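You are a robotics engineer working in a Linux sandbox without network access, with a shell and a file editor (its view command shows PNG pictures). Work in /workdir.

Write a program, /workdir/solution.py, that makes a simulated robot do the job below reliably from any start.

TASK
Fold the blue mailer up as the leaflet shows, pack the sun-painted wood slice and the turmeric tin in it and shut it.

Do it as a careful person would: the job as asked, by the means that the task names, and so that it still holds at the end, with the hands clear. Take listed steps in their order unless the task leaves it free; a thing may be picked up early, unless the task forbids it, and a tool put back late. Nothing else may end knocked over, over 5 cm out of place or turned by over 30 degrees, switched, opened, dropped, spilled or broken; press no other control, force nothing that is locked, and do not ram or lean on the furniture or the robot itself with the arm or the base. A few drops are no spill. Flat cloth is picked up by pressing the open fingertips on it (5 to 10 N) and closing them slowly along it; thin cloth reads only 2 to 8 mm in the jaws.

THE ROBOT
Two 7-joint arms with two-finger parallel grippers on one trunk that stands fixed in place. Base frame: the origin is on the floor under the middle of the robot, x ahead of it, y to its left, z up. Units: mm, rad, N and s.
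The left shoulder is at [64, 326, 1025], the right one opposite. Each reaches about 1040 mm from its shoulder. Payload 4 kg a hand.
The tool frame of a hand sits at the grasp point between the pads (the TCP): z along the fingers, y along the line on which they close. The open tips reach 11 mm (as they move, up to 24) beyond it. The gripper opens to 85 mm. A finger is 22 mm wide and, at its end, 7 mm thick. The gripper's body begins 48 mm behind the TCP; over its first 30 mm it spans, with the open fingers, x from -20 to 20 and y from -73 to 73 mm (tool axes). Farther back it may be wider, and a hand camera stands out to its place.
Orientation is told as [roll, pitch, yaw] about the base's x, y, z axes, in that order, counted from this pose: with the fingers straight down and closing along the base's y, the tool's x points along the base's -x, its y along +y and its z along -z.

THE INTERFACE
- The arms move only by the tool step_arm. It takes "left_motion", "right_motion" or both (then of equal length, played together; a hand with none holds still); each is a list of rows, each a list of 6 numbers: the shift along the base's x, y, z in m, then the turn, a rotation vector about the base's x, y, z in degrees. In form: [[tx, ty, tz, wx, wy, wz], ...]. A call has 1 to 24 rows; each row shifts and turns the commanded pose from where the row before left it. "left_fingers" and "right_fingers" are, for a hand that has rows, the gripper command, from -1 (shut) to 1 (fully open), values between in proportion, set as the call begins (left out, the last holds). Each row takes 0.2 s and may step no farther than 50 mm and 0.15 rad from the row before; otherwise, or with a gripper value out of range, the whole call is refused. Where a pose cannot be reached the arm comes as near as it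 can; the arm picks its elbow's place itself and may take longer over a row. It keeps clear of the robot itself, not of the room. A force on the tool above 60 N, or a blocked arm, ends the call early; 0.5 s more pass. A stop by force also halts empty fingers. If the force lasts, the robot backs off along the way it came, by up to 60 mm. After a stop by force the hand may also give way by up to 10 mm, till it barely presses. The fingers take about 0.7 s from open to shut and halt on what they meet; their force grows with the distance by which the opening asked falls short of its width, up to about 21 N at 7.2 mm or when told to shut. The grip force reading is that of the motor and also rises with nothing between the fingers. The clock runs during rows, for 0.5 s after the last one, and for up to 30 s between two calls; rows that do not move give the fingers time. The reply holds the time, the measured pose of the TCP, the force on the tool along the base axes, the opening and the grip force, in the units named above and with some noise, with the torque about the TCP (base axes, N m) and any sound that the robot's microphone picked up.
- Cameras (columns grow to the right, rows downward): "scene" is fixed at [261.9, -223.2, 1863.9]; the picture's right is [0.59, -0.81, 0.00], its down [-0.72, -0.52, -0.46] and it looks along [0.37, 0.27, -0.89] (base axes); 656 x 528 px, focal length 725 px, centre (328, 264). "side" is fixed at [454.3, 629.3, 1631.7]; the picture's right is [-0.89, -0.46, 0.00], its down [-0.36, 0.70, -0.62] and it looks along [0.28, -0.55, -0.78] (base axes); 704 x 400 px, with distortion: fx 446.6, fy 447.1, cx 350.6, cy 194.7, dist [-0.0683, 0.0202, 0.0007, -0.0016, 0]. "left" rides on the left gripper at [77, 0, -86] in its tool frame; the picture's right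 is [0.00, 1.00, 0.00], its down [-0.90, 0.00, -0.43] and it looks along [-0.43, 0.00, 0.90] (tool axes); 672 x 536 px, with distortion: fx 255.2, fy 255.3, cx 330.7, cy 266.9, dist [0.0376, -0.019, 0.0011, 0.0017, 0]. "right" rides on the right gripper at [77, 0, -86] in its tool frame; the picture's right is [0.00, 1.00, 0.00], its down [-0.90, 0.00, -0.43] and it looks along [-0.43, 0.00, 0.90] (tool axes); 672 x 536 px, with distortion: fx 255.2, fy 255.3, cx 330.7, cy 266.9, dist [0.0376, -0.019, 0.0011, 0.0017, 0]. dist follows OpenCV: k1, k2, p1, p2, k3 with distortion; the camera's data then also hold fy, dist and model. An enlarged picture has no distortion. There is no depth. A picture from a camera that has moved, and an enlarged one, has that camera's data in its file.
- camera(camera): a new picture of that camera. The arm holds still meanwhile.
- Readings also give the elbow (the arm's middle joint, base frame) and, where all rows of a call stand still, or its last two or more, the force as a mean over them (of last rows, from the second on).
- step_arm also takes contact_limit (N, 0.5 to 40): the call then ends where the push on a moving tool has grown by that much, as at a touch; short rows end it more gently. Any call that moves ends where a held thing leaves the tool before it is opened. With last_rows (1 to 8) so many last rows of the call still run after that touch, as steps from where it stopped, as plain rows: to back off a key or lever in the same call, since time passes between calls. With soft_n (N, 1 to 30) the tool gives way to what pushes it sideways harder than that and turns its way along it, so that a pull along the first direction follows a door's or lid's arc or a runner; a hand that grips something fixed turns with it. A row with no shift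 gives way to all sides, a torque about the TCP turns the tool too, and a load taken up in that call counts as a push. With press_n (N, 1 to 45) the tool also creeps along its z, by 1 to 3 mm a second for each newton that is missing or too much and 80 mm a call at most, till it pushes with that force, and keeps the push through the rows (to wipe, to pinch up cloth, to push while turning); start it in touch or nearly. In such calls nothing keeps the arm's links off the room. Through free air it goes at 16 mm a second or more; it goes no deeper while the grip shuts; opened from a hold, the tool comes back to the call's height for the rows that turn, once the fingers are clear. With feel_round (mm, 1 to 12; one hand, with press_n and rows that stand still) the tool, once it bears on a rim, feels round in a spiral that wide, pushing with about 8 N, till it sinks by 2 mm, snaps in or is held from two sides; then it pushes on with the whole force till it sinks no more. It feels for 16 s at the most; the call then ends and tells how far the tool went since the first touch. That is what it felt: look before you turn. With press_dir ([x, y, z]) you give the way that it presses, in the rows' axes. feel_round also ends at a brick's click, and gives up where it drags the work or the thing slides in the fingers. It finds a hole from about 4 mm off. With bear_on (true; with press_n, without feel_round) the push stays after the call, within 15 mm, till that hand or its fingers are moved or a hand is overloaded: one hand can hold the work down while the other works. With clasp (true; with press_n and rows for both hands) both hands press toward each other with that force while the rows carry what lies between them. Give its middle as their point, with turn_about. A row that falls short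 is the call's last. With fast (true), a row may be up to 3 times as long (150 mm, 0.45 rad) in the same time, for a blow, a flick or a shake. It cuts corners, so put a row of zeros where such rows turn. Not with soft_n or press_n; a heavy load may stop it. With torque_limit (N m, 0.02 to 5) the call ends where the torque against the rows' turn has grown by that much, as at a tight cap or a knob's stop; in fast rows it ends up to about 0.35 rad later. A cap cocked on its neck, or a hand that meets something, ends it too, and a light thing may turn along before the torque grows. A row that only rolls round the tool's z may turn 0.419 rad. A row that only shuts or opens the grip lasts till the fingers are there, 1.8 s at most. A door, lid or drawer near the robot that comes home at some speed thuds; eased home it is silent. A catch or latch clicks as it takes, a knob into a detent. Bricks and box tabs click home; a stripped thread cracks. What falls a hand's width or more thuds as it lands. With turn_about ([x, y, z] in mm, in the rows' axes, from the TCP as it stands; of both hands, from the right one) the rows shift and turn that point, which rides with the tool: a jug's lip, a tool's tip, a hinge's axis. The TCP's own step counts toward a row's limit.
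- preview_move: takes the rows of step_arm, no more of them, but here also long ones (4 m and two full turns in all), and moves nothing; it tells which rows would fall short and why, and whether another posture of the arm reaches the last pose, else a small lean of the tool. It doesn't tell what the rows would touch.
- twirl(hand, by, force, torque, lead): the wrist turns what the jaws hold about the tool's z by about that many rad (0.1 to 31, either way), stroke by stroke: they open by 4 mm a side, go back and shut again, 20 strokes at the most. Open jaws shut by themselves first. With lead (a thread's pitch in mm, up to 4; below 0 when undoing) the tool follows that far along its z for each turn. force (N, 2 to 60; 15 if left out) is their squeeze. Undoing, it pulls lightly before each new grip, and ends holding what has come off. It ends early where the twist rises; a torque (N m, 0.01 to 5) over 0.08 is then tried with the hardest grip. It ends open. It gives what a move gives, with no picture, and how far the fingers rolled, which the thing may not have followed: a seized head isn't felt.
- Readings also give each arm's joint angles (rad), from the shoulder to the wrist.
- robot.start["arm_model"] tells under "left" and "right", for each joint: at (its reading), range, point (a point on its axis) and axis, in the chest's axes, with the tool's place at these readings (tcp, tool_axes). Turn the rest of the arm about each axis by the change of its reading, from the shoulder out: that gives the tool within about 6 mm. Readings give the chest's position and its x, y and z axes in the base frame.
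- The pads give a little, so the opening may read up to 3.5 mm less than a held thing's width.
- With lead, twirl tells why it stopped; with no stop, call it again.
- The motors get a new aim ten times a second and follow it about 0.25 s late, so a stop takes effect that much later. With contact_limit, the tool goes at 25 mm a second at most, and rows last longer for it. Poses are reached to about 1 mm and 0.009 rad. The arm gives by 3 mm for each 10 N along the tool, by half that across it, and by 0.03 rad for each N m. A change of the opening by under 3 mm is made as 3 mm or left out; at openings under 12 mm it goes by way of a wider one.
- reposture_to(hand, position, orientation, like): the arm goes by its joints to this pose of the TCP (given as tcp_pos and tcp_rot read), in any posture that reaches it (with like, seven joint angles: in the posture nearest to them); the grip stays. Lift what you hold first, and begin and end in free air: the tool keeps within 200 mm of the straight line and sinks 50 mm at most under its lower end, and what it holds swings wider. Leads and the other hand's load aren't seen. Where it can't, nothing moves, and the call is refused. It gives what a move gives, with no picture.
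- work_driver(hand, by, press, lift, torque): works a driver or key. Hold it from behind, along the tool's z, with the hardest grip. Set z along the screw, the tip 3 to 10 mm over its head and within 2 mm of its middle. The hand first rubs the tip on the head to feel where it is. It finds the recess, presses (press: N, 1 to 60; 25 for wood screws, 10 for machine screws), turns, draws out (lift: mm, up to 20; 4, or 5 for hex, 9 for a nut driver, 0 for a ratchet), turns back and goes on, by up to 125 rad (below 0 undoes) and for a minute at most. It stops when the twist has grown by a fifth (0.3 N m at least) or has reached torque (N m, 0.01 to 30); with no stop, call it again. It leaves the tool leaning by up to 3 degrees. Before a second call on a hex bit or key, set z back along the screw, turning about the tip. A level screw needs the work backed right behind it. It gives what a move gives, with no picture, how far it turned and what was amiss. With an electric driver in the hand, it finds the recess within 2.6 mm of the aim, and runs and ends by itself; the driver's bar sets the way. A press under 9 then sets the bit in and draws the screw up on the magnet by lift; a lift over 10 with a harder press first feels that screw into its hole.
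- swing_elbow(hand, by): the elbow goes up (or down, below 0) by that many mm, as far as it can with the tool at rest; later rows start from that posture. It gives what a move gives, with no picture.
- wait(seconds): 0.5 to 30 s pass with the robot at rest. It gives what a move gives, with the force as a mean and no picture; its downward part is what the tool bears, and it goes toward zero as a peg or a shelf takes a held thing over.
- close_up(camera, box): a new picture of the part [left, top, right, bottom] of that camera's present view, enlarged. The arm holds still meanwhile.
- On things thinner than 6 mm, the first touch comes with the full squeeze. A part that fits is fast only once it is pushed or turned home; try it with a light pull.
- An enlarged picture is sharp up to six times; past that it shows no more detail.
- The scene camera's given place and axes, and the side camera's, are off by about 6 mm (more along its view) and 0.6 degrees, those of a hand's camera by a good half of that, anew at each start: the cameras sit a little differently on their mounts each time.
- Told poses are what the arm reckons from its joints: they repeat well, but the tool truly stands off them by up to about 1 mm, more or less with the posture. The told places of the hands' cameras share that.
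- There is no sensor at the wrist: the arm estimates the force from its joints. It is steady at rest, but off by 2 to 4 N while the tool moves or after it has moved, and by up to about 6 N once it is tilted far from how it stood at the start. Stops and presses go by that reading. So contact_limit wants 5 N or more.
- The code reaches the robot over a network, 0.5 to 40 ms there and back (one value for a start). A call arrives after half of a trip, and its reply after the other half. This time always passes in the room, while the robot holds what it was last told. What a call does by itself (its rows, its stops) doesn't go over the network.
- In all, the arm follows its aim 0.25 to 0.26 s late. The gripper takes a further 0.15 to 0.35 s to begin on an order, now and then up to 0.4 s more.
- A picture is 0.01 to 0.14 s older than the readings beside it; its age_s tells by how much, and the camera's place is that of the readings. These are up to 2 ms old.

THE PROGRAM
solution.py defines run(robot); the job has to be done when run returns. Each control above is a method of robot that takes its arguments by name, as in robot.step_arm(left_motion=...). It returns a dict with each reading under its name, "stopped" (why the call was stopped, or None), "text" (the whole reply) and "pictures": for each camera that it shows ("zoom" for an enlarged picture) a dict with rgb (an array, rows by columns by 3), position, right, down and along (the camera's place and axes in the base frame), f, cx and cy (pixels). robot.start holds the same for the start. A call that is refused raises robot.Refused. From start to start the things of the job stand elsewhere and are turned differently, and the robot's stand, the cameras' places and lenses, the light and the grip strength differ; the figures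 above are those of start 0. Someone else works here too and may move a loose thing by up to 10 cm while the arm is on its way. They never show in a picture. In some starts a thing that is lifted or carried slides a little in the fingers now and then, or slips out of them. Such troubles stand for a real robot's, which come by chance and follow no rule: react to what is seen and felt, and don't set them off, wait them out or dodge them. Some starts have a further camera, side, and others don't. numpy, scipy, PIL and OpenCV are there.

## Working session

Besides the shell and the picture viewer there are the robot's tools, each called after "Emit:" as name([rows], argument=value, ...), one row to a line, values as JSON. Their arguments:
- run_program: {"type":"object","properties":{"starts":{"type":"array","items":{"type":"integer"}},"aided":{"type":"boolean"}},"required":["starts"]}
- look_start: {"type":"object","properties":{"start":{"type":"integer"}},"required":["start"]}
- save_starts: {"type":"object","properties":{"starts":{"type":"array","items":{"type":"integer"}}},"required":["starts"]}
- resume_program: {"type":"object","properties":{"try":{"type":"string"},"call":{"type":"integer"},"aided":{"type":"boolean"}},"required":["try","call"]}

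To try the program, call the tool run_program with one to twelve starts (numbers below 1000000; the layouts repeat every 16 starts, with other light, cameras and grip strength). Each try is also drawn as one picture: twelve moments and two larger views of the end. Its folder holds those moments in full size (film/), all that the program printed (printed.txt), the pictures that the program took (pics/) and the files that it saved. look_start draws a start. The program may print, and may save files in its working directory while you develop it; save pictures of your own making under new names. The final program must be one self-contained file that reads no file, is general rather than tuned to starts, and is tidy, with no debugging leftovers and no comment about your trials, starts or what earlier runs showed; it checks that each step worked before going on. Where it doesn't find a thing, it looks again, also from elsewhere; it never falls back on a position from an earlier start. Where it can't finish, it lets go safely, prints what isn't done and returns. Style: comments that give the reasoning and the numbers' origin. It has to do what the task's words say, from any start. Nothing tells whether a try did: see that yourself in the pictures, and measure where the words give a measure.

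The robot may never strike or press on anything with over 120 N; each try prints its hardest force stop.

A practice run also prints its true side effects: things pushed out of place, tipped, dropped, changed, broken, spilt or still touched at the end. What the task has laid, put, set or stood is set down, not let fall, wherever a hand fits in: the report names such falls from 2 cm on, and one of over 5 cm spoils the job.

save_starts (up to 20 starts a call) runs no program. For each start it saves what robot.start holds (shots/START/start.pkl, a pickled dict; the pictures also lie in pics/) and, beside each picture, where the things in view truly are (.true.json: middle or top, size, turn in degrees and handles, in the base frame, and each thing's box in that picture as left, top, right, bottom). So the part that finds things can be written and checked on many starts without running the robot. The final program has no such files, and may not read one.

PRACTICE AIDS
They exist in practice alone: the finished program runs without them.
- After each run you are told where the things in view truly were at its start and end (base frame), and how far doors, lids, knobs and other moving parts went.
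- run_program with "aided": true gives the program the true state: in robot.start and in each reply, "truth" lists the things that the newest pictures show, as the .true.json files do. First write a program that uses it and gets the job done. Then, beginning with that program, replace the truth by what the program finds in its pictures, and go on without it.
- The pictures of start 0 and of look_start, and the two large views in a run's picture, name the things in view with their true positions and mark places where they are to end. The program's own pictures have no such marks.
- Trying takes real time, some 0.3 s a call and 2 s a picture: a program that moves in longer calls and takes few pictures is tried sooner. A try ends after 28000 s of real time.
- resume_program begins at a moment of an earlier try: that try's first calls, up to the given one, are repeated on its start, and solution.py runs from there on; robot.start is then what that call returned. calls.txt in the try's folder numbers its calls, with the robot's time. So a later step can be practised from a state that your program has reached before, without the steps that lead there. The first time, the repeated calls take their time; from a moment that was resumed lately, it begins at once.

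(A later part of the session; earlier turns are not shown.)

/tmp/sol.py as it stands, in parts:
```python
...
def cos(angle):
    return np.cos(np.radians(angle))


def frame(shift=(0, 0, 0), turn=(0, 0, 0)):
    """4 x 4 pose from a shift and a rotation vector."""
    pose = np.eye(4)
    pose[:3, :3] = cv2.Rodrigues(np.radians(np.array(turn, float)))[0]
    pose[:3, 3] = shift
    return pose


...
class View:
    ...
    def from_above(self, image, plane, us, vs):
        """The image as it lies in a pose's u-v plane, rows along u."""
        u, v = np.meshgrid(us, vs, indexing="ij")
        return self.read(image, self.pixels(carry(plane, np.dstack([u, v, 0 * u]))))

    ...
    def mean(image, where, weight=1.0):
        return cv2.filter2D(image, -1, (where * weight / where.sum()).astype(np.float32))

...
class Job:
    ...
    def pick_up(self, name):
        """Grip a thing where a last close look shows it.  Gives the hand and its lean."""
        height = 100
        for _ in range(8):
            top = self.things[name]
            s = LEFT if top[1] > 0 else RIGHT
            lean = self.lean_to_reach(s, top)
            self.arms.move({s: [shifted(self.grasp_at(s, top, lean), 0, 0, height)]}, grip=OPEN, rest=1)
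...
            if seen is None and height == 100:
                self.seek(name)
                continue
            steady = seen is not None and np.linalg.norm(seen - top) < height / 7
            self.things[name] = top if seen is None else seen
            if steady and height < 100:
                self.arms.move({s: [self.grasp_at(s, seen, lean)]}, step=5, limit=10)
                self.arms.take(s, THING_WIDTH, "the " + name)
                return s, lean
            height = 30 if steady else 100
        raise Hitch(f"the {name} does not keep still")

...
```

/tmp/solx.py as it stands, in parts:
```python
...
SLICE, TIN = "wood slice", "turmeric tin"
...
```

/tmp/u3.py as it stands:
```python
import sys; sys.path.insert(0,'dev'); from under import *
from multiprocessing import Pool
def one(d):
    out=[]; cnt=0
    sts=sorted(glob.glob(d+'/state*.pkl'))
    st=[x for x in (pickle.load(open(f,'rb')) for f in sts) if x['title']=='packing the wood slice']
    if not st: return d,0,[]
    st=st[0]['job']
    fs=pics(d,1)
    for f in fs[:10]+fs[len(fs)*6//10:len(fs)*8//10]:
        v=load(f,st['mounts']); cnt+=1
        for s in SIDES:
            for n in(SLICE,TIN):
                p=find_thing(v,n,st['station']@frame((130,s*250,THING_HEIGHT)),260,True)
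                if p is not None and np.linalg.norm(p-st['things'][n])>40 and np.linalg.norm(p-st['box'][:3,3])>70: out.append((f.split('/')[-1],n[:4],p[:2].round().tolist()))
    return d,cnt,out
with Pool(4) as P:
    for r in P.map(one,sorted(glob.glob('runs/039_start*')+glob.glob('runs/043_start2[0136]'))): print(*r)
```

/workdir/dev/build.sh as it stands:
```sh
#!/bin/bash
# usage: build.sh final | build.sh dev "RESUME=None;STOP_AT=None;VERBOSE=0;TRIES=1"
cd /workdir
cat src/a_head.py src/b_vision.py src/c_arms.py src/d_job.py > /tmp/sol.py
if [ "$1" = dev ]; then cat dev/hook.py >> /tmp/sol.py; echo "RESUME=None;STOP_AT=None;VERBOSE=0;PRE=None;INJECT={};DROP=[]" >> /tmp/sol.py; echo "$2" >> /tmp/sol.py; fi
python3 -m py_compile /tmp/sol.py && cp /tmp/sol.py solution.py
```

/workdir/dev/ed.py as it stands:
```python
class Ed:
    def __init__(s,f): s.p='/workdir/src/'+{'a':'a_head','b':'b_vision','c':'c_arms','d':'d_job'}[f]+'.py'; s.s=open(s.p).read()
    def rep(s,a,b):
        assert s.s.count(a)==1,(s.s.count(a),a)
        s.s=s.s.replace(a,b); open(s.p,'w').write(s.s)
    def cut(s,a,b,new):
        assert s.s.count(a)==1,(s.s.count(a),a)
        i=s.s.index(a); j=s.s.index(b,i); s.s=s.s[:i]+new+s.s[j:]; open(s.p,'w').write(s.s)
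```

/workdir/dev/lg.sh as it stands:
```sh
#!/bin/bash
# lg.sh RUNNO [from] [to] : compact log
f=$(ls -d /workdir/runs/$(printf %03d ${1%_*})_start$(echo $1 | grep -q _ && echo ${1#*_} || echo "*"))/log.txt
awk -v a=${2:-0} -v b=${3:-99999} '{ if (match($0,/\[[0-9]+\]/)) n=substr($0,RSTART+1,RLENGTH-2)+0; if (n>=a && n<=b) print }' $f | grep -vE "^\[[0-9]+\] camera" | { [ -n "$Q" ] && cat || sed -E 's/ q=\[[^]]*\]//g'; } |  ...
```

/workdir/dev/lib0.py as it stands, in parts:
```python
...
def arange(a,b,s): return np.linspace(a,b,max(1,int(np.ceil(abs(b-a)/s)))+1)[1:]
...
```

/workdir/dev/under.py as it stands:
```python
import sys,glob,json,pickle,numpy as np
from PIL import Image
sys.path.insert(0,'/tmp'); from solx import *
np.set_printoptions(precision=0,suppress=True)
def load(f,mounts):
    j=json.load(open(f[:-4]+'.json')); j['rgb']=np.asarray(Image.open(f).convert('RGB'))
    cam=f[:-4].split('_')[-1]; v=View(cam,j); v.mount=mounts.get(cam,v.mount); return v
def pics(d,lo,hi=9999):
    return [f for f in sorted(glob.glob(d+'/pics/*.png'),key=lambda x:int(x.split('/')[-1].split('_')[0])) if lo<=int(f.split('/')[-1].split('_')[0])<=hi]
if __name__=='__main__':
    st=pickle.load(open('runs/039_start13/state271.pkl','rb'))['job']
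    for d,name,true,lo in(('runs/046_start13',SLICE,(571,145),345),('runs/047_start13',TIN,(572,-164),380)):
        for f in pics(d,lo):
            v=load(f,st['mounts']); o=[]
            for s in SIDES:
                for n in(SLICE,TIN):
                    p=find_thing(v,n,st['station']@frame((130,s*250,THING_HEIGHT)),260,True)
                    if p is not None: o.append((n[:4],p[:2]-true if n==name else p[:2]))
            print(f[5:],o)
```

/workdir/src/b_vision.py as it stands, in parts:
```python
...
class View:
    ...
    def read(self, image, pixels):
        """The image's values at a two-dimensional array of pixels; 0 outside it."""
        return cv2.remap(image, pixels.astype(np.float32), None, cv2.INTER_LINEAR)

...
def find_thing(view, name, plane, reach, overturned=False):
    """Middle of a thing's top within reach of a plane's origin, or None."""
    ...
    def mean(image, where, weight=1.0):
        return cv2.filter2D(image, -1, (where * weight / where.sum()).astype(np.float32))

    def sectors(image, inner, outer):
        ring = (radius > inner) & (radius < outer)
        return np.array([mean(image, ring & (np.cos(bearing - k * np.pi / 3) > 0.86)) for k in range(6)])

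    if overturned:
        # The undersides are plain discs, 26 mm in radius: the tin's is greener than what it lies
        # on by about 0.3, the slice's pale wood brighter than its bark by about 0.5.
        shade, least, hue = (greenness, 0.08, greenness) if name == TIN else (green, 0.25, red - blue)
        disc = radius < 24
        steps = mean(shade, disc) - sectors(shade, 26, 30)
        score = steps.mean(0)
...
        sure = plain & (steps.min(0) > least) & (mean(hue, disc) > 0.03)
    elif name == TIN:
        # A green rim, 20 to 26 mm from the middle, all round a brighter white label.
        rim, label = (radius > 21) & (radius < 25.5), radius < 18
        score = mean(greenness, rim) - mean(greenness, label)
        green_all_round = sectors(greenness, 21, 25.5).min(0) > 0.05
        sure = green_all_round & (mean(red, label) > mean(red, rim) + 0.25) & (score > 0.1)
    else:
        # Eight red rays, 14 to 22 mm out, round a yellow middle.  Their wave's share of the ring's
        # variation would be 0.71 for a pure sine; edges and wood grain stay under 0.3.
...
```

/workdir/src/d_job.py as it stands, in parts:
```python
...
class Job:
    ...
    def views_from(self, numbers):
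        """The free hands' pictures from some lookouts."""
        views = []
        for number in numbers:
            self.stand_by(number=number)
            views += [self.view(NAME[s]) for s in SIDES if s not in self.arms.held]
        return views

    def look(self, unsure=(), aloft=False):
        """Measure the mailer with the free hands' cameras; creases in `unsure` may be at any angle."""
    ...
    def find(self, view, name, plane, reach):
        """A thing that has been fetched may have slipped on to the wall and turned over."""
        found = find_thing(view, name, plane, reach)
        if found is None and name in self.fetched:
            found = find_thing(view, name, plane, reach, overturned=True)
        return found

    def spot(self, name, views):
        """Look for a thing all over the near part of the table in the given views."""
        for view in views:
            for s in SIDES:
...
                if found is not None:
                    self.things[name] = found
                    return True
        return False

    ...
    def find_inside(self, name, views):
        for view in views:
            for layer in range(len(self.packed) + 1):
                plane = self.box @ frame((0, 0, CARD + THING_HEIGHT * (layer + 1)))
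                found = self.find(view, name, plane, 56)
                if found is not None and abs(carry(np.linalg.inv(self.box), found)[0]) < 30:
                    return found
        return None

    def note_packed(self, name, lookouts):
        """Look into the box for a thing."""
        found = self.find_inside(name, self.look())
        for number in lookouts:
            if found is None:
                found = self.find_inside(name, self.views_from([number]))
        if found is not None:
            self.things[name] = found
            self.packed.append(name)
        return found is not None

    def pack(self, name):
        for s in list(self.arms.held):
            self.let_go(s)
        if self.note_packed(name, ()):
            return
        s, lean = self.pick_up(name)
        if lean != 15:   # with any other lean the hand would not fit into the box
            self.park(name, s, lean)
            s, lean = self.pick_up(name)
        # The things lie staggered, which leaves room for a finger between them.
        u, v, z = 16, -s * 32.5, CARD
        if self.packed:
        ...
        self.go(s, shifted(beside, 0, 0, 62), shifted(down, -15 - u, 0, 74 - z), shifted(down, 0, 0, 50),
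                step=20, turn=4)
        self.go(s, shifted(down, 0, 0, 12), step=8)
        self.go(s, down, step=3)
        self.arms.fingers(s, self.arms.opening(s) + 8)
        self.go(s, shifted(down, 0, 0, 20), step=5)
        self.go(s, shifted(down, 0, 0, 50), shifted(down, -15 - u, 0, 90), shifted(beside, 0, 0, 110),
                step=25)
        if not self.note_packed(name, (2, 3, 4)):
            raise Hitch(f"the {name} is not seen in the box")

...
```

Emit:
resume_program(try="039_start13", call=271, aided=true)

```text
start 13: the program ran to its end; ended at 561 s after 157 calls; force stops 0; side effects: gift slice was dropped, not set down; sun-painted wood slice was let fall 6 cm into its place; picture: runs/049_start13/film.png
truly, at the start (base frame, mm): blue mailer middle [603.0, 36.0, 741.0], turned -85.0 degrees; sun-painted wood slice middle [614.0, 322.0, 748.0], turned -69.0 degrees; blue mailer inside top [607.0, 37.0, 743.0], turned -85.0 degrees; turmeric tin middle [686.0, -259.0, 748.0], turned -106.0 degrees; blue mailer left inner wall middle [589.0, 214.0, 741.0], turned to -0.0 degrees (shut 90.0, open 0.0); blue mailer left wall top middle [592.0, 182.0, 741.0], turned to -0.0 degrees (shut 90.0, open 0.0); blue mailer left outer wall middle [594.0, 149.0, 741.0], turned to -0.0 degrees (shut 90.0, open 0.0); blue mailer left front ear middle [516.0, 132.0, 741.0], turned to -0.0 degrees (shut 90.0, open 0.0); blue mailer left back ear middle [674.0, 145.0, 741.0], turned to 0.0 degrees (shut 90.0, open 0.0); blue mailer front wall middle [523.0, 30.0, 741.0], turned to 0.0 degrees (shut 90.0, open 0.0); blue mailer right front ear middle [532.0, -72.0, 741.0], turned to -0.0 degrees (shut 90.0, open 0.0); blue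 mailer left lid wing middle [756.0, 142.0, 741.0], turned to 0.0 degrees (shut 90.0, open 0.0); blue mailer right inner wall middle [618.0, -141.0, 741.0], turned to -0.0 degrees (shut 90.0, open 0.0); blue mailer back wall middle [684.0, 43.0, 741.0], turned to -0.0 degrees (shut 90.0, open 0.0); blue mailer right wall top middle [615.0, -109.0, 741.0], turned to -0.0 degrees (shut 90.0, open 0.0); blue mailer right outer wall middle [612.0, -76.0, 741.0], turned to -0.0 degrees (shut 90.0, open 0.0)
truly, at the end (base frame, mm): blue mailer middle [595.0, -4.0, 741.0], turned -102.0 degrees; sun-painted wood slice middle [585.0, 57.0, 770.0], turned -11.0 degrees; blue mailer inside top [599.0, -5.0, 743.0], turned -102.0 degrees; turmeric tin middle [743.0, -372.0, 748.0], turned -116.0 degrees; blue mailer right lid wing middle [627.0, -107.0, 851.0], turned to 1.2 degrees (shut 90.0, open 0.0); blue mailer left lid wing middle [667.0, 76.0, 851.0], turned to -1.5 degrees (shut 90.0, open 0.0); blue mailer right wall top middle [579.0, -83.0, 800.0], turned to 94.3 degrees (shut 90.0, open 0.0); blue mailer left wall top middle [611.0, 74.0, 800.0], turned to 94.4 degrees (shut 90.0, open 0.0); blue mailer tuck flap middle [649.0, -16.0, 926.0], turned to -0.0 degrees (shut 90.0, open 0.0); blue mailer right outer wall middle [578.0, -86.0, 771.0], turned to 89.5 degrees (shut 90.0, open 0.0); blue mailer right back ear middle [607.0, -89.0, 770.0], turned to 89.4 degrees (shut 90.0, open 0.0); blue mailer right inner wall middle [579.0, -79.0, 771.0], turned to 85.0 degrees (shut 90.0, open 0.0); blue mailer right front ear middle [550.0, -77.0, 770.0], turned to 89.4 degrees (shut 90.0, open 0.0); blue mailer left outer wall middle [612.0, 77.0, 771.0], turned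 to 89.5 degrees (shut 90.0, open 0.0); blue mailer left inner wall middle [611.0, 70.0, 771.0], turned to 84.8 degrees (shut 90.0, open 0.0); blue mailer left back ear middle [640.0, 68.0, 770.0], turned to 89.4 degrees (shut 90.0, open 0.0)
truly, parts that move: blue mailer left inner wall turns from 90 (shut) to 0 (open) degrees: -0 at the start, -0 to 84.8 on the way, 84.8 at the end; blue mailer left wall top turns from 90 (shut) to 0 (open) degrees: -0 at the start, -0 to 94.5 on the way, 94.4 at the end; blue mailer left outer wall turns from 90 (shut) to 0 (open) degrees: -0 at the start, -0 to 89.5 on the way, 89.5 at the end; blue mailer left front ear turns from 90 (shut) to 0 (open) degrees: -0 at the start, -0 to 89.4 on the way, 89.4 at the end; blue mailer left back ear turns from 90 (shut) to 0 (open) degrees: 0 at the start, 0 to 89.4 on the way, 89.4 at the end; blue mailer front wall turns from 90 (shut) to 0 (open) degrees: 0 at the start, 0 to 89.9 on the way, 89.9 at the end; blue mailer right front ear turns from 90 (shut) to 0 (open) degrees: -0 at the start, -0 to 89.4 on the way, 89.4 at the end; blue mailer left lid wing turns from 90 (shut) to 0 (open) degrees: 0 at the start, -1.5 to 0.2 on the way, -1.5 at the end
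While packing the wood slice: DROPPED at 64.
While packing the wood slice: the wood slice does not keep still.
While packing the wood slice: the wood slice does not keep still.
Not done: packing the wood slice, packing the turmeric tin.
```

```bash
cd /workdir && W=130 dev/lg.sh 48_13 312 342 | grep -v "o=False None" | head -30; echo; W=150 dev/lg.sh 49_13 292 345 | grep -v "None true" | grep -v "stand_by\|straighten" | head -24; python3 - <<'EOF'
from PIL import Image,ImageDraw
import glob
k=lambda x:int(x.split('/')[-1].split('_')[0])
a=sorted(glob.glob('runs/048_start13/pics/*_left.png'),key=k)[-4:-1]
b=[f for f in sorted(glob.glob('runs/049_start13/pics/*_right.png')+glob.glob('runs/049_start13/pics/*_left.png'),key=k) if k(f)>340][:12]
b=[b[1],b[3],b[-1]]
M=Image.new('RGB',(1344,716))
for i,f in enumerate(a+b):
    t=Image.open(f).convert('RGB').resize((448,358)); ImageDraw.Draw(t).text((4,4),f,fill=(255,255,0)); M.paste(t,(448*(i%3),358*(i//3)))
M.save('pics/m.png')
EOF
```

```text
[312] FIT q=0.94 [583.5 -0.9 740.] -0.3 err=[1.5 0.1] -0.3 
[312] THING wood slice left r=56 o=True None true=[572.0, 144.0, 748.0]
[312] THING wood slice right r=56 o=True None true=[572.0, 144.0, 748.0]
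[312] THING wood slice left r=56 o=True None true=[572.0, 144.0, 748.0]
[312] THING wood slice right r=56 o=True None true=[572.0, 144.0, 748.0]
[313] pick_up:865 l d=[-0.1 -0.5 -1.] F=[0 2 0] w=85.2 | box=582,-1,0 
[314] THING wood slice left r=130 o=True None true=[572.0, 144.0, 748.0]
[315] stand_by:699 l d=[-0.2 0.8 0.5] F=[0 2 1] w=85.2 r d=[-0.6 -0.1 -0.2] F=[-2 0 -1] w=85.2 | box=582,-1,0 
[318] THING wood slice left r=260 o=True [572.8 144.8 756.5] true=[572.0, 144.0, 748.0]
[319] pick_up:865 l d=[0.5 -0.2 -0.7] F=[0 2 1] w=85.2 | box=582,-1,0 
[320] THING wood slice left r=130 o=True [572.8 143.8 756.5] true=[572.0, 144.0, 748.0]
[321] pick_up:865 l d=[0.1 -0.6 -0.2] F=[1 4 2] w=85.2 | box=582,-1,0 
[322] THING wood slice left r=130 o=True None true=[572.0, 144.0, 748.0]
[323] pick_up:865 l d=[0.4 -0.4 0.2] F=[0 1 1] w=85.2 | box=582,-1,0 
[324] THING wood slice left r=130 o=True [572.8 143.8 756.5] true=[572.0, 144.0, 748.0]
[325] pick_up:865 l d=[-0.3 -0.4 -0.6] F=[1 3 0] w=85.2 | box=582,-1,0 
[326] THING wood slice left r=130 o=True None true=[572.0, 144.0, 748.0]
[327] pick_up:865 l d=[-0. -0.1 -0.2] F=[1 2 0] w=85.2 | box=582,-1,0 
[328] THING wood slice left r=130 o=True [572.8 143.8 756.5] true=[572.0, 144.0, 748.0]
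[329] pick_up:865 l d=[-0.1 -0.2 -1.3] F=[1 1 2] w=85.2 | box=582,-1,0 
[330] THING wood slice left r=130 o=True None true=[572.0, 144.0, 748.0]
[331] pick_up:865 l d=[0.7 0.4 -0.1] F=[1 2 0] w=85.2 | box=582,-1,0 
[332] THING wood slice left r=130 o=True [572.8 143.8 756.5] true=[572.0, 144.0, 748.0]
[333] withdraw:732 l d=[0.4 -0.6 -0.6] F=[1 3 2] w=85.2 | box=582,-1,0 
[334] withdraw:732 r d=[0.3 -0.2 0.7] F=[0 1 -2] w=85.2 | box=582,-1,0 
[335] straighten:687 l d=[0.1 -0.4 -0.3] F=[0 3 1] w=85.2 | box=582,-1,0 
[336] straighten:688 l d=[0.2 0.2 -0.2] F=[1 3 1] w=85.2 | box=582,-1,0 
[337] straighten:687 r d=[-0.2 -0.1 1.3] F=[0 1 -2] w=85.2 | box=582,-1,0 
[338] straighten:688 r d=[0. -0.4 0.5] F=[0 0 -1] w=85.2 | box=582,-1,0 
[339] stand_by:699 l d=[-0.1 -0.5 -0.3] F=[0 2 1] w=85.2 r d=[-0.4 0.4 -0.6] F=[-2 -1 -2] w=85.2 | box=582,-1,0 

[292] _go:1380 l d=[0.8 -0.1 -0.3] F=[1 3 1] w=52.8 | box=582,-1,0 slice=[571 61 825] 
[292] DROP at 64
[293] _go:1382 l d=[0.8 0.1 -0.] F=[1 3 0] w=56.8 | box=582,-1,0 slice=[572 57 770] 
[294] _go:1382 l d=[0.8 0.1 0.1] F=[1 3 0] w=0.0 | box=582,-1,0 
[295] withdraw:732 l d=[0.1 0.2 0.2] F=[0 2 1] w=0.0 | box=582,-1,0 
[296] withdraw:732 r d=[0.1 0.3 0.8] F=[-1 0 0] w=85.2 | box=582,-1,0 
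[306] FIT q=0.91 [582.8 -0.9 740.] -0.2 err=[0.8 0.1] -0.2 
[312] FIT q=0.91 [583. -1. 740.] -0.2 err=[1. 0.] -0.2 
[313] pick_up:865 l d=[-0.1 -0.3 -0.4] F=[-1 2 -1] w=85.2 | box=582,-1,0 
[318] THING wood slice right r=260 o=False [571.6 63.8 756.5] true=[572.0, 57.0, 770.0]
[319] pick_up:865 l d=[-0.6 0. 0.3] F=[1 3 0] w=85.2 | box=582,-4,-1 slice=[572 54 770] 
[324] THING wood slice right r=260 o=False [571.6 60.8 756.5] true=[572.0, 54.0, 770.0]
[325] pick_up:865 l d=[0.6 -0.7 0.3] F=[2 2 1] w=85.2 | box=583,-7,-1 
[330] THING wood slice right r=260 o=False [572.6 57.8 756.5] true=[572.0, 52.0, 770.0]
[331] pick_up:865 l d=[-0.6 -0.4 -0.3] F=[1 1 2] w=85.2 | box=583,-8,-1 slice=[573 50 770] 
[336] THING wood slice right r=260 o=False [572.6 56.8 756.5] true=[572.0, 50.0, 770.0]
[337] pick_up:865 l d=[-0. -0.1 0.1] F=[1 3 1] w=85.2 | box=583,-10,-2 
[342] THING wood slice right r=260 o=False [572.6 55.8 756.5] true=[573.0, 49.0, 770.0]
[343] pick_up:865 l d=[-0.1 0.2 -0.3] F=[1 2 1] w=85.2 | box=583,-10,-2 
```

View /workdir/pics/m.png

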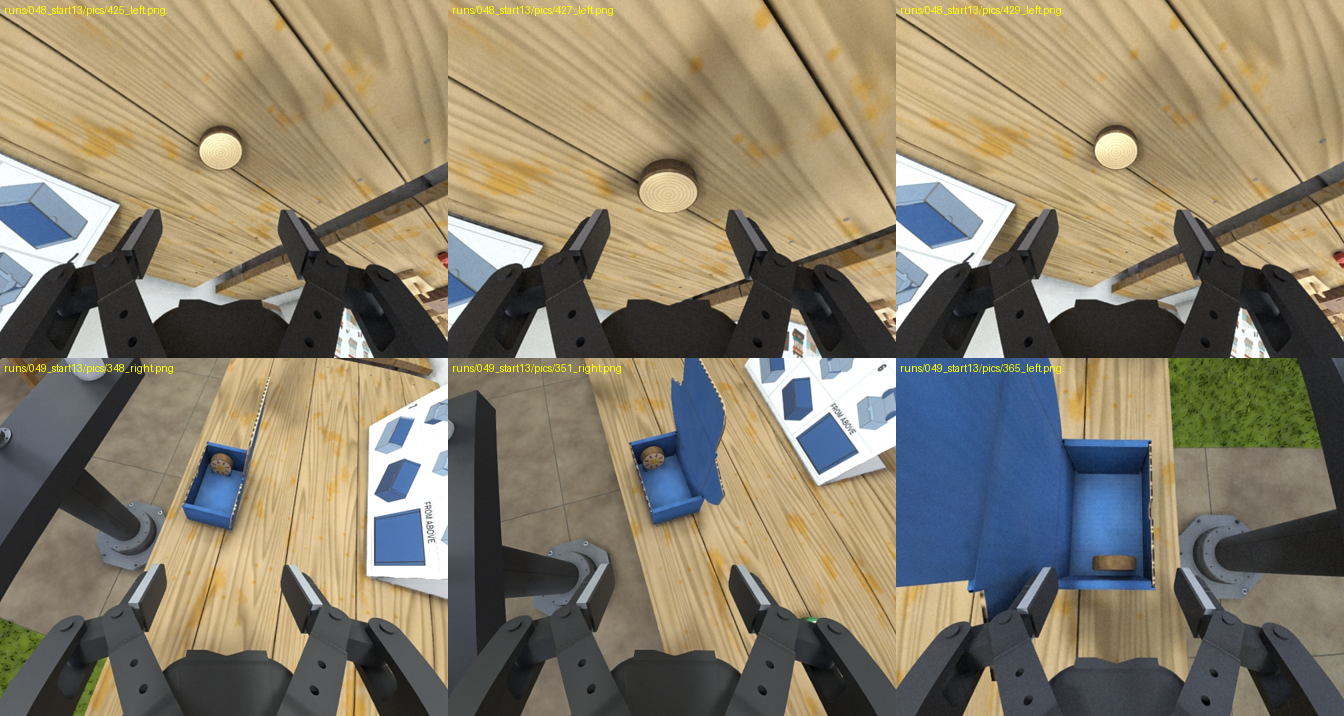

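```bash
cd /workdir && cat > /tmp/u4.py <<'EOF'
import sys; sys.path.insert(0,'dev'); from under import *
st=pickle.load(open('runs/039_start13/state271.pkl','rb'))['job']
np.set_printoptions(precision=2,suppress=True,linewidth=200)
fs=[f for f in pics('runs/048_start13',355) if 'left' in f]
for f in fs[1:6]+fs[-3:]:
    v=load(f,st['mounts']); sp=np.arange(-30,31.); best=None
    c=(572,144) if int(f.split('/')[-1][:3])<400 else (740,369)
    for dx in range(-4,5):
      for dy in range(-4,5):
        L=np.log(v.from_above(v.rgb,frame((c[0]+dx,c[1]+dy,756.5)),sp,sp)+4)[...,1]
        u,w=np.meshgrid(sp,sp); r=np.hypot(u,w); b=np.arctan2(w,u); m=L[r<24].mean()
        S=[np.array([m-L[(r>a)&(r<e)&(np.cos(b-k*np.pi/3)>.86)].mean() for k in range(6)]) for a,e in((26,30),(25,28))]
        if best is None or S[0].min()>best[0].min(): best=(S[0],S[1],L[r<24].std(),dx,dy)
    print(f[-12:],*best)
EOF
python3 /tmp/u4.py
```

```text
359_left.png [0. 0. 0. 0. 0. 0.] [0. 0. 0. 0. 0. 0.] 1.1920929e-07 -4 -4
361_left.png [1.   0.71 0.57 0.63 0.54 0.59] [0.77 0.68 0.6  0.62 0.56 0.58] 0.014678979 1 0
365_left.png [0.78 0.59 0.64 0.75 0.59 0.68] [0.79 0.63 0.65 0.72 0.64 0.75] 0.0313449 1 0
367_left.png [0.77 0.51 0.54 0.61 0.49 0.64] [0.81 0.58 0.64 0.72 0.58 0.76] 0.12559085 1 -1
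369_left.png [0.76 0.59 0.62 0.72 0.59 0.7 ] [0.7  0.62 0.69 0.77 0.64 0.71] 0.029533986 1 -1
427_left.png [0.48 0.16 0.33 1.09 1.2  0.78] [0.49 0.17 0.43 1.04 1.14 0.85] 0.13714986 -2 -1
429_left.png [0.73 0.48 0.64 0.96 1.25 0.95] [0.59 0.45 0.69 0.96 1.06 0.91] 0.07918627 1 0
431_left.png [0.5  0.17 0.31 1.07 1.2  0.8 ] [0.52 0.19 0.43 0.96 1.1  0.84] 0.08255715 -1 0
```

```bash
cd /workdir && cat > /tmp/e9.py <<'EOF'
exec(open('dev/ed.py').read())
b=Ed('b')
b.cut('        # The undersides are plain discs','    elif name == TIN:','''        # The undersides are plain discs, 26 mm in radius: the tin's is greener than what it lies
        # on by about 0.3, the slice's pale wood brighter than its bark by about 0.7.
        shade, least, hue = (greenness, 0.15, greenness) if name == TIN else (green, 0.45, red - blue)
        disc = radius < 23
        steps = mean(shade, disc) - sectors(shade, 25, 29)
        score = steps.mean(0)
        plain = mean(shade ** 2, disc) - mean(shade, disc) ** 2 < 0.13 ** 2
        sure = plain & (score > least) & (steps.min(0) > least / 4) & (mean(hue, disc) > 0.03)
''')
d=Ed('d')
d.rep("self.find(view, name, plane, 56)","self.find(view, name, plane, 66)")
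d.cut('    def note_packed(self, name, lookouts):','        if found is not None:\n            self.things[name] = found\n            self.packed','''    def note_packed(self, name):
        """Look at the box, and into it for a thing that has been fetched."""
        views = self.look()
        if name not in self.fetched:
            return False
        found = self.find_inside(name, views)
        for number in (2, 3, 4):
            if found is None:
                found = self.find_inside(name, self.views_from([number]))
''')
d.rep("self.note_packed(name, ())","self.note_packed(name)")
d.rep("self.note_packed(name, (2, 3, 4))","self.note_packed(name)")
EOF
python3 /tmp/e9.py; cat src/a_head.py src/b_vision.py src/c_arms.py src/d_job.py > /tmp/solx.py; python3 dev/under.py | grep -v "\[\]" | sed 's/array//g; s/_start13.pics//' | cut -c1-120 | grep -v scene; python3 /tmp/u3.py | cut -c1-330
cat > /tmp/u5.py <<'EOF'
import sys; sys.path.insert(0,'dev'); from under import *
st=pickle.load(open('runs/039_start13/state271.pkl','rb'))['job']
for f in [f for f in pics('runs/048_start13',364) if 'left' in f]:
    v=load(f,st['mounts']); c=(572,144) if int(f.split('/')[-1][:3])<400 else (740,369)
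    print(f[-12:-9],find_thing(v,SLICE,frame((*c,756.5)),130,True),end='; ')
EOF
python3 /tmp/u5.py
```

```text
046/347_left.png [('wood', ([ 2., -0.]))]
046/350_left.png [('wood', ([ 96., 290.]))]
046/351_right.png [('wood', ([ 101., -589.]))]
046/353_left.png [('wood', ([ 2., -1.]))]
046/356_left.png [('wood', ([ 94., 291.]))]
046/357_right.png [('wood', ([-0.,  3.])), ('wood', ([ 103., -591.]))]
046/361_left.png [('wood', ([ 2., -0.]))]
046/365_left.png [('wood', ([ 1., -0.]))]
046/369_left.png [('wood', ([ 1., -0.]))]
046/373_left.png [('wood', ([ 2., -0.]))]
046/377_left.png [('wood', ([ 2., -0.]))]
046/381_left.png [('wood', ([ 96., 290.]))]
046/382_right.png [('wood', ([ 105., -589.]))]
047/380_left.png [('wood', ([669., 433.]))]
047/381_right.png [('wood', ([ 675., -443.]))]
047/384_right.png [('turm', ([-5.,  5.]))]
047/386_left.png [('wood', ([665., 434.]))]
047/387_right.png [('wood', ([ 675., -442.]))]
047/392_left.png [('turm', ([-1., -1.]))]
047/396_left.png [('turm', ([-7., 10.]))]
047/401_right.png [('turm', ([-2., -3.]))]
047/405_right.png [('turm', ([-5., -0.]))]
047/409_right.png [('turm', ([-5.,  5.]))]
047/412_left.png [('wood', ([666., 438.]))]
047/413_right.png [('wood', ([ 672., -442.]))]
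runs/039_start12 32 [('007_right.png', 'wood', [632.0, -340.0]), ('010_right.png', 'wood', [633.0, -341.0]), ('013_right.png', 'wood', [633.0, -339.0])]
runs/039_start13 30 [('012_left.png', 'wood', [613.0, 321.0]), ('340_left.png', 'wood', [667.0, 435.0]), ('341_right.png', 'wood', [672.0, -440.0]), ('346_left.png', 'wood', [666.0, 436.0]), ('347_right.png', 'wood', [673.0, -443.0]), ('367_left.png', 'wood', [668.0, 437.0]), ('368_right.png', 'wood', [674.0, -445.0]), ('378_lef
runs/039_start14 30 [('006_right.png', 'wood', [920.0, 80.0]), ('013_right.png', 'wood', [706.0, -311.0]), ('331_left.png', 'wood', [491.0, 417.0]), ('331_left.png', 'wood', [707.0, -314.0]), ('336_right.png', 'wood', [670.0, -433.0]), ('338_left.png', 'wood', [488.0, 419.0]), ('338_left.png', 'wood', [707.0, -314.0]), ('342_rig
runs/039_start15 0 []
runs/039_start16 29 []
runs/039_start17 31 [('339_left.png', 'wood', [742.0, -368.0]), ('346_left.png', 'wood', [742.0, -369.0])]
runs/039_start18 29 [('012_left.png', 'wood', [628.0, 320.0]), ('314_right.png', 'wood', [763.0, -300.0])]
runs/039_start19 31 [('021_right.png', 'turm', [461.0, -327.0]), ('354_left.png', 'wood', [664.0, 440.0]), ('374_left.png', 'wood', [666.0, 440.0]), ('386_left.png', 'wood', [667.0, 440.0]), ('403_left.png', 'wood', [667.0, 439.0])]
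runs/043_start20 33 [('008_left.png', 'wood', [652.0, 316.0]), ('009_right.png', 'wood', [637.0, -330.0]), ('019_left.png', 'wood', [924.0, 244.0]), ('389_left.png', 'wood', [742.0, -371.0]), ('395_left.png', 'wood', [742.0, -371.0])]
runs/043_start21 35 [('010_right.png', 'wood', [690.0, -281.0]), ('415_left.png', 'wood', [741.0, -371.0]), ('422_left.png', 'wood', [742.0, -372.0])]
runs/043_start23 33 [('005_left.png', 'wood', [595.0, 309.0]), ('006_right.png', 'wood', [730.0, -308.0]), ('008_left.png', 'wood', [595.0, 308.0]), ('012_left.png', 'wood', [594.0, 309.0]), ('405_right.png', 'wood', [743.0, -369.0])]
runs/043_start26 33 [('007_right.png', 'wood', [587.0, -246.0]), ('013_right.png', 'wood', [589.0, -246.0]), ('017_right.png', 'wood', [589.0, -246.0]), ('022_right.png', 'turm', [466.0, -281.0]), ('387_left.png', 'wood', [741.0, -371.0]), ('407_left.png', 'wood', [475.0, 421.0]), ('413_left.png', 'wood', [476.0, 417.0]), ('433_
365 [573. 144. 756.]; 367 [573. 143. 756.]; 369 [573. 143. 756.]; 371 [574. 143. 756.]; 373 [573. 144. 756.]; 375 [573. 144. 756.]; 377 [573. 144. 756.]; 385 [574. 145. 756.]; 388 [573. 145. 756.]; 391 [574. 145. 756.]; 395 [573. 144. 756.]; 398 [574. 144. 756.]; 400 None; 402 None; 404 None; 406 None; 408 None; 416 [740. 369. 756.]; 418 [737. 367. 756.]; 420 [740. 369. 756.]; 422 [739. 368. 756.]; 425 [740. 369. 756.]; 427 [738. 368. 756.]; 429 [740. 369. 756.]; 431 [738. 368. 756.]; 
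```

```bash
cd /workdir && cat > /tmp/e10.py <<'EOF'
exec(open('dev/ed.py').read())
b=Ed('b')
b.cut('        # The undersides are plain discs','    elif name == TIN:','''        # The undersides are plain discs, 26 mm in radius: the tin's is greener than what it lies
        # on by about 0.3, the slice's pale wood brighter than its bark by about 0.5.
        shade, least, hue = (greenness, 0.08, greenness) if name == TIN else (green, 0.25, red - blue)
        disc = radius < 24
        steps = mean(shade, disc) - sectors(shade, 26, 30)
        score = steps.mean(0)
        plain = mean(shade ** 2, disc) - mean(shade, disc) ** 2 < 0.1 ** 2
        sure = plain & (steps.min(0) > least) & (mean(hue, disc) > 0.03)
''')
d=Ed('d')
d.rep('''            steady = seen is not None and''','''            if seen is None and name in self.fetched:
                seen = top   # from so low down, an underside is too much like the table
            steady = seen is not None and''')
EOF
python3 /tmp/e10.py; dev/build.sh dev "RESUME=('039_start13',271);STOP_AT='folding the tuck flap';DROP=[96,0,92,0];TRIES=3;PRE='job.fetched=set()'"
```

```text
(no output)
```

Emit:
resume_program(try="039_start13", call=271, aided=true)

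```text
start 13: the program ran to its end; ended at 634 s after 175 calls; force stops 0; side effects: none; picture: runs/050_start13/film.png
truly, at the start (base frame, mm): blue mailer middle [603.0, 36.0, 741.0], turned -85.0 degrees; sun-painted wood slice middle [614.0, 322.0, 748.0], turned -69.0 degrees; blue mailer inside top [607.0, 37.0, 743.0], turned -85.0 degrees; turmeric tin middle [686.0, -259.0, 748.0], turned -106.0 degrees; blue mailer left inner wall middle [589.0, 214.0, 741.0], turned to -0.0 degrees (shut 90.0, open 0.0); blue mailer left wall top middle [592.0, 182.0, 741.0], turned to -0.0 degrees (shut 90.0, open 0.0); blue mailer left outer wall middle [594.0, 149.0, 741.0], turned to -0.0 degrees (shut 90.0, open 0.0); blue mailer left front ear middle [516.0, 132.0, 741.0], turned to -0.0 degrees (shut 90.0, open 0.0); blue mailer left back ear middle [674.0, 145.0, 741.0], turned to 0.0 degrees (shut 90.0, open 0.0); blue mailer front wall middle [523.0, 30.0, 741.0], turned to 0.0 degrees (shut 90.0, open 0.0); blue mailer right front ear middle [532.0, -72.0, 741.0], turned to -0.0 degrees (shut 90.0, open 0.0); blue mailer left lid wing middle [756.0, 142.0, 741.0], turned to 0.0 degrees (shut 90.0, open 0.0); blue mailer right inner wall middle [618.0, -141.0, 741.0], turned to -0.0 degrees (shut 90.0, open 0.0); blue mailer back wall middle [684.0, 43.0, 741.0], turned to -0.0 degrees (shut 90.0, open 0.0); blue mailer right wall top middle [615.0, -109.0, 741.0], turned to -0.0 degrees (shut 90.0, open 0.0); blue mailer right outer wall middle [612.0, -76.0, 741.0], turned to -0.0 degrees (shut 90.0, open 0.0)
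truly, at the end (base frame, mm): blue mailer middle [583.0, -1.0, 741.0], turned -90.0 degrees; sun-painted wood slice middle [601.0, -30.0, 751.0], turned 61.0 degrees; blue mailer inside top [587.0, -1.0, 743.0], turned -90.0 degrees; turmeric tin middle [574.0, 27.0, 751.0], turned 120.0 degrees; blue mailer right lid wing middle [634.0, -95.0, 851.0], turned to 1.2 degrees (shut 90.0, open 0.0); blue mailer left lid wing middle [635.0, 92.0, 851.0], turned to 0.2 degrees (shut 90.0, open 0.0); blue mailer right wall top middle [582.0, -81.0, 800.0], turned to 94.2 degrees (shut 90.0, open 0.0); blue mailer left wall top middle [583.0, 79.0, 800.0], turned to 94.4 degrees (shut 90.0, open 0.0); blue mailer right front ear middle [553.0, -81.0, 770.0], turned to 89.4 degrees (shut 90.0, open 0.0); blue mailer tuck flap middle [635.0, -1.0, 926.0], turned to -0.0 degrees (shut 90.0, open 0.0); blue mailer left front ear middle [554.0, 79.0, 770.0], turned to 89.4 degrees (shut 90.0, open 0.0); blue mailer right outer wall middle [582.0, -85.0, 771.0], turned to 89.5 degrees (shut 90.0, open 0.0); blue mailer left outer wall middle [583.0, 82.0, 771.0], turned to 89.5 degrees (shut 90.0, open 0.0); blue mailer right inner wall middle [582.0, -77.0, 771.0], turned to 85.1 degrees (shut 90.0, open 0.0); blue mailer left inner wall middle [583.0, 75.0, 771.0], turned to 84.9 degrees (shut 90.0, open 0.0); blue mailer right back ear middle [612.0, -81.0, 770.0], turned to 89.4 degrees (shut 90.0, open 0.0)
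truly, parts that move: blue mailer left inner wall turns from 90 (shut) to 0 (open) degrees: -0 at the start, -0 to 84.9 on the way, 84.9 at the end; blue mailer left wall top turns from 90 (shut) to 0 (open) degrees: -0 at the start, -0 to 94.5 on the way, 94.4 at the end; blue mailer left outer wall turns from 90 (shut) to 0 (open) degrees: -0 at the start, -0 to 89.5 on the way, 89.5 at the end; blue mailer left front ear turns from 90 (shut) to 0 (open) degrees: -0 at the start, -0 to 89.4 on the way, 89.4 at the end; blue mailer left back ear turns from 90 (shut) to 0 (open) degrees: 0 at the start, 0 to 89.4 on the way, 89.4 at the end; blue mailer front wall turns from 90 (shut) to 0 (open) degrees: 0 at the start, 0 to 89.9 on the way, 89.9 at the end; blue mailer right front ear turns from 90 (shut) to 0 (open) degrees: -0 at the start, -0 to 89.4 on the way, 89.4 at the end; blue mailer left lid wing turns from 90 (shut) to 0 (open) degrees: 0 at the start, 0 to 0.2 on the way, 0.2 at the end
While packing the wood slice: DROPPED at 96.
While packing the turmeric tin: DROPPED at 92.
The mailer is folded, packed and shut.
```

```bash
cd /workdir && dev/build.sh dev "RESUME=('039_start13',271);DROP=[64,0];TRIES=3;PRE='job.fetched=set()'"
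```

```text
(no output)
```

Emit:
resume_program(try="039_start13", call=271, aided=true)

```text
start 13: the program ran to its end; ended at 652 s after 167 calls; force stops 0; side effects: gift slice was dropped, not set down; sun-painted wood slice was let fall 7 cm into its place; picture: runs/051_start13/film.png
truly, at the start (base frame, mm): blue mailer middle [603.0, 36.0, 741.0], turned -85.0 degrees; sun-painted wood slice middle [614.0, 322.0, 748.0], turned -69.0 degrees; blue mailer inside top [607.0, 37.0, 743.0], turned -85.0 degrees; turmeric tin middle [686.0, -259.0, 748.0], turned -106.0 degrees; blue mailer left inner wall middle [589.0, 214.0, 741.0], turned to -0.0 degrees (shut 90.0, open 0.0); blue mailer left wall top middle [592.0, 182.0, 741.0], turned to -0.0 degrees (shut 90.0, open 0.0); blue mailer left outer wall middle [594.0, 149.0, 741.0], turned to -0.0 degrees (shut 90.0, open 0.0); blue mailer left front ear middle [516.0, 132.0, 741.0], turned to -0.0 degrees (shut 90.0, open 0.0); blue mailer left back ear middle [674.0, 145.0, 741.0], turned to 0.0 degrees (shut 90.0, open 0.0); blue mailer front wall middle [523.0, 30.0, 741.0], turned to 0.0 degrees (shut 90.0, open 0.0); blue mailer right front ear middle [532.0, -72.0, 741.0], turned to -0.0 degrees (shut 90.0, open 0.0); blue mailer left lid wing middle [756.0, 142.0, 741.0], turned to 0.0 degrees (shut 90.0, open 0.0); blue mailer right inner wall middle [618.0, -141.0, 741.0], turned to -0.0 degrees (shut 90.0, open 0.0); blue mailer back wall middle [684.0, 43.0, 741.0], turned to -0.0 degrees (shut 90.0, open 0.0); blue mailer right wall top middle [615.0, -109.0, 741.0], turned to -0.0 degrees (shut 90.0, open 0.0); blue mailer right outer wall middle [612.0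, -76.0, 741.0], turned to -0.0 degrees (shut 90.0, open 0.0)
truly, at the end (base frame, mm): blue mailer middle [580.0, 1.0, 741.0], turned -90.0 degrees; sun-painted wood slice middle [569.0, 21.0, 751.0], turned 99.0 degrees; turmeric tin middle [573.0, 19.0, 767.0], turned -79.0 degrees; blue mailer left wall top middle [580.0, 81.0, 800.0], turned to 93.3 degrees (shut 90.0, open 0.0); blue mailer right wall top middle [579.0, -80.0, 800.0], turned to 92.7 degrees (shut 90.0, open 0.0); blue mailer left outer wall middle [580.0, 84.0, 771.0], turned to 89.5 degrees (shut 90.0, open 0.0); blue mailer right outer wall middle [579.0, -83.0, 771.0], turned to 89.5 degrees (shut 90.0, open 0.0); blue mailer left lid wing middle [581.0, 72.0, 777.0], turned to 90.4 degrees (shut 90.0, open 0.0); blue mailer right lid wing middle [581.0, -71.0, 777.0], turned to 90.7 degrees (shut 90.0, open 0.0); blue mailer left inner wall middle [580.0, 77.0, 771.0], turned to 86.0 degrees (shut 90.0, open 0.0); blue mailer right inner wall middle [579.0, -76.0, 772.0], turned to 86.6 degrees (shut 90.0, open 0.0); blue mailer lid middle [580.0, 1.0, 798.0], turned to 91.5 degrees (shut 90.0, open 0.0); blue mailer front wall middle [528.0, 1.0, 771.0], turned to 89.3 degrees (shut 90.0, open 0.0); blue mailer tuck flap middle [531.0, 1.0, 770.0], turned to 88.0 degrees (shut 90.0, open 0.0); blue mailer back wall middle [630.0, 0.0, 771.0], turned to 91.1 degrees (shut 90.0, open 0.0)
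truly, parts that move: blue mailer left inner wall turns from 90 (shut) to 0 (open) degrees: -0 at the start, -0 to 86 on the way, 86 at the end; blue mailer left wall top turns from 90 (shut) to 0 (open) degrees: -0 at the start, -0 to 94.5 on the way, 93.3 at the end; blue mailer left outer wall turns from 90 (shut) to 0 (open) degrees: -0 at the start, -0 to 90.4 on the way, 89.5 at the end; blue mailer left front ear turns from 90 (shut) to 0 (open) degrees: -0 at the start, -0 to 89.5 on the way, 89.4 at the end; blue mailer left back ear turns from 90 (shut) to 0 (open) degrees: 0 at the start, 0 to 89.5 on the way, 89.4 at the end; blue mailer front wall turns from 90 (shut) to 0 (open) degrees: 0 at the start, 0 to 91.3 on the way, 89.3 at the end; blue mailer right front ear turns from 90 (shut) to 0 (open) degrees: -0 at the start, -0 to 89.5 on the way, 89.4 at the end; blue mailer left lid wing turns from 90 (shut) to 0 (open) degrees: 0 at the start, 0 to 172 on the way, 90.4 at the end
While packing the wood slice: DROPPED at 64.
The mailer is folded, packed and shut.
```

```bash
cd /workdir && dev/build.sh final && cp solution.py dev/final_v2.py; diff dev/final_v1.py solution.py; awk 'length>110{print FNR": "length}' solution.py
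```

```text
323c323
< def find_thing(view, name, plane, reach):
---
> def find_thing(view, name, plane, reach, overturned=False):
327c327,328
<     u, v = np.mgrid[-28:29, -28:29]
---
>     greenness = green - np.maximum(red, blue)
>     u, v = np.mgrid[-30:31, -30:31]
333c334,347
<     if name == TIN:
---
>     def sectors(image, inner, outer):
>         ring = (radius > inner) & (radius < outer)
>         return np.array([mean(image, ring & (np.cos(bearing - k * np.pi / 3) > 0.86)) for k in range(6)])
> 
>     if overturned:
>         # The undersides are plain discs, 26 mm in radius: the tin's is greener than what it lies
>         # on by about 0.3, the slice's pale wood brighter than its bark by about 0.5.
>         shade, least, hue = (greenness, 0.08, greenness) if name == TIN else (green, 0.25, red - blue)
>         disc = radius < 24
>         steps = mean(shade, disc) - sectors(shade, 26, 30)
>         score = steps.mean(0)
>         plain = mean(shade ** 2, disc) - mean(shade, disc) ** 2 < 0.1 ** 2
>         sure = plain & (steps.min(0) > least) & (mean(hue, disc) > 0.03)
>     elif name == TIN:
335d348
<         greenness = green - np.maximum(red, blue)
337d349
<         sectors = [mean(greenness, rim & (np.cos(bearing - k * np.pi / 3) > 0.86)) for k in range(6)]
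339c351,352
<         sure = (np.min(sectors, axis=0) > 0.05) & (mean(red, label) > mean(red, rim) + 0.25) & (score > 0.1)
---
>         green_all_round = sectors(greenness, 21, 25.5).min(0) > 0.05
>         sure = green_all_round & (mean(red, label) > mean(red, rim) + 0.25) & (score > 0.1)
644a658
>         self.fetched = set()                             # things that a hand has taken to the box
777a792,798
>     def find(self, view, name, plane, reach):
>         """A thing that has been fetched may have slipped on to the wall and turned over."""
>         found = find_thing(view, name, plane, reach)
>         if found is None and name in self.fetched:
>             found = find_thing(view, name, plane, reach, overturned=True)
>         return found
> 
782c803
<                 found = find_thing(view, name, self.station @ frame((130, s * 250, THING_HEIGHT)), 260)
---
>                 found = self.find(view, name, self.station @ frame((130, s * 250, THING_HEIGHT)), 260)
817c838,840
<         straight toward it, the wrist's last joint would be at its limit."""
---
>         straight toward it, the wrist's last joint would be at its limit.
> 
>         With a lean below 0 it comes from the side, and its jaws close along the box's wall."""
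819c842
<         bearing = np.degrees(np.arctan2(toward[1], toward[0])) + s * 35
---
>         bearing = np.degrees(np.arctan2(toward[1], toward[0])) + s * 35 if lean > 0 else -s * 90
823a847,851
>         u, v, _ = carry(np.linalg.inv(self.box), top)
>         # A thing that has slipped may lie so near the box that the open hand, 73 mm to either
>         # side, would meet the wall or the lid's wing.
>         if self.locked and abs(u) < HALF_U + 60 and abs(v) < HALF_V + 90:
>             return -35
838c866
<             seen = find_thing(self.view(NAME[s]), name, frame(top), 130)
---
>             seen = self.find(self.view(NAME[s]), name, frame(top), 130)
841a870,871
>             if seen is None and name in self.fetched:
>                 seen = top   # from so low down, an underside is too much like the table
877c907
<                 found = find_thing(view, name, plane, 56)
---
>                 found = self.find(view, name, plane, 66)
882,885c912,918
<     def note_packed(self, name, lookouts):
<         """Look into the box for a thing."""
<         found = self.find_inside(name, self.look())
<         for number in lookouts:
---
>     def note_packed(self, name):
>         """Look at the box, and into it for a thing that has been fetched."""
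>         views = self.look()
>         if name not in self.fetched:
>             return False
>         found = self.find_inside(name, views)
>         for number in (2, 3, 4):
896c929
<         if self.note_packed(name, ()):
---
>         if self.note_packed(name):
899c932
<         if lean > 15:   # leaning further, the hand would not fit into the box
---
>         if lean != 15:   # with any other lean the hand would not fit into the box
915c948,949
<         self.look()   # the box may have been moved while the thing was fetched
---
>         self.fetched.add(name)
>         self.look()   # the box may have been moved meanwhile
924c958
<         if not self.note_packed(name, (2, 3, 4)):
---
>         if not self.note_packed(name):
1151c1185
<         # A push of 15 N on the wall's top, 64 mm up, levels it and brings the ears' walls upright.
---
>         # A push of 20 N on the wall's top, 64 mm up, levels it and brings the ears' walls upright.
1154c1188
<         self.go(s, rolling(s, 78, 56, 90), step=3, rest=2)
---
>         self.go(s, rolling(s, 78, 53, 90), step=3, rest=2)
```

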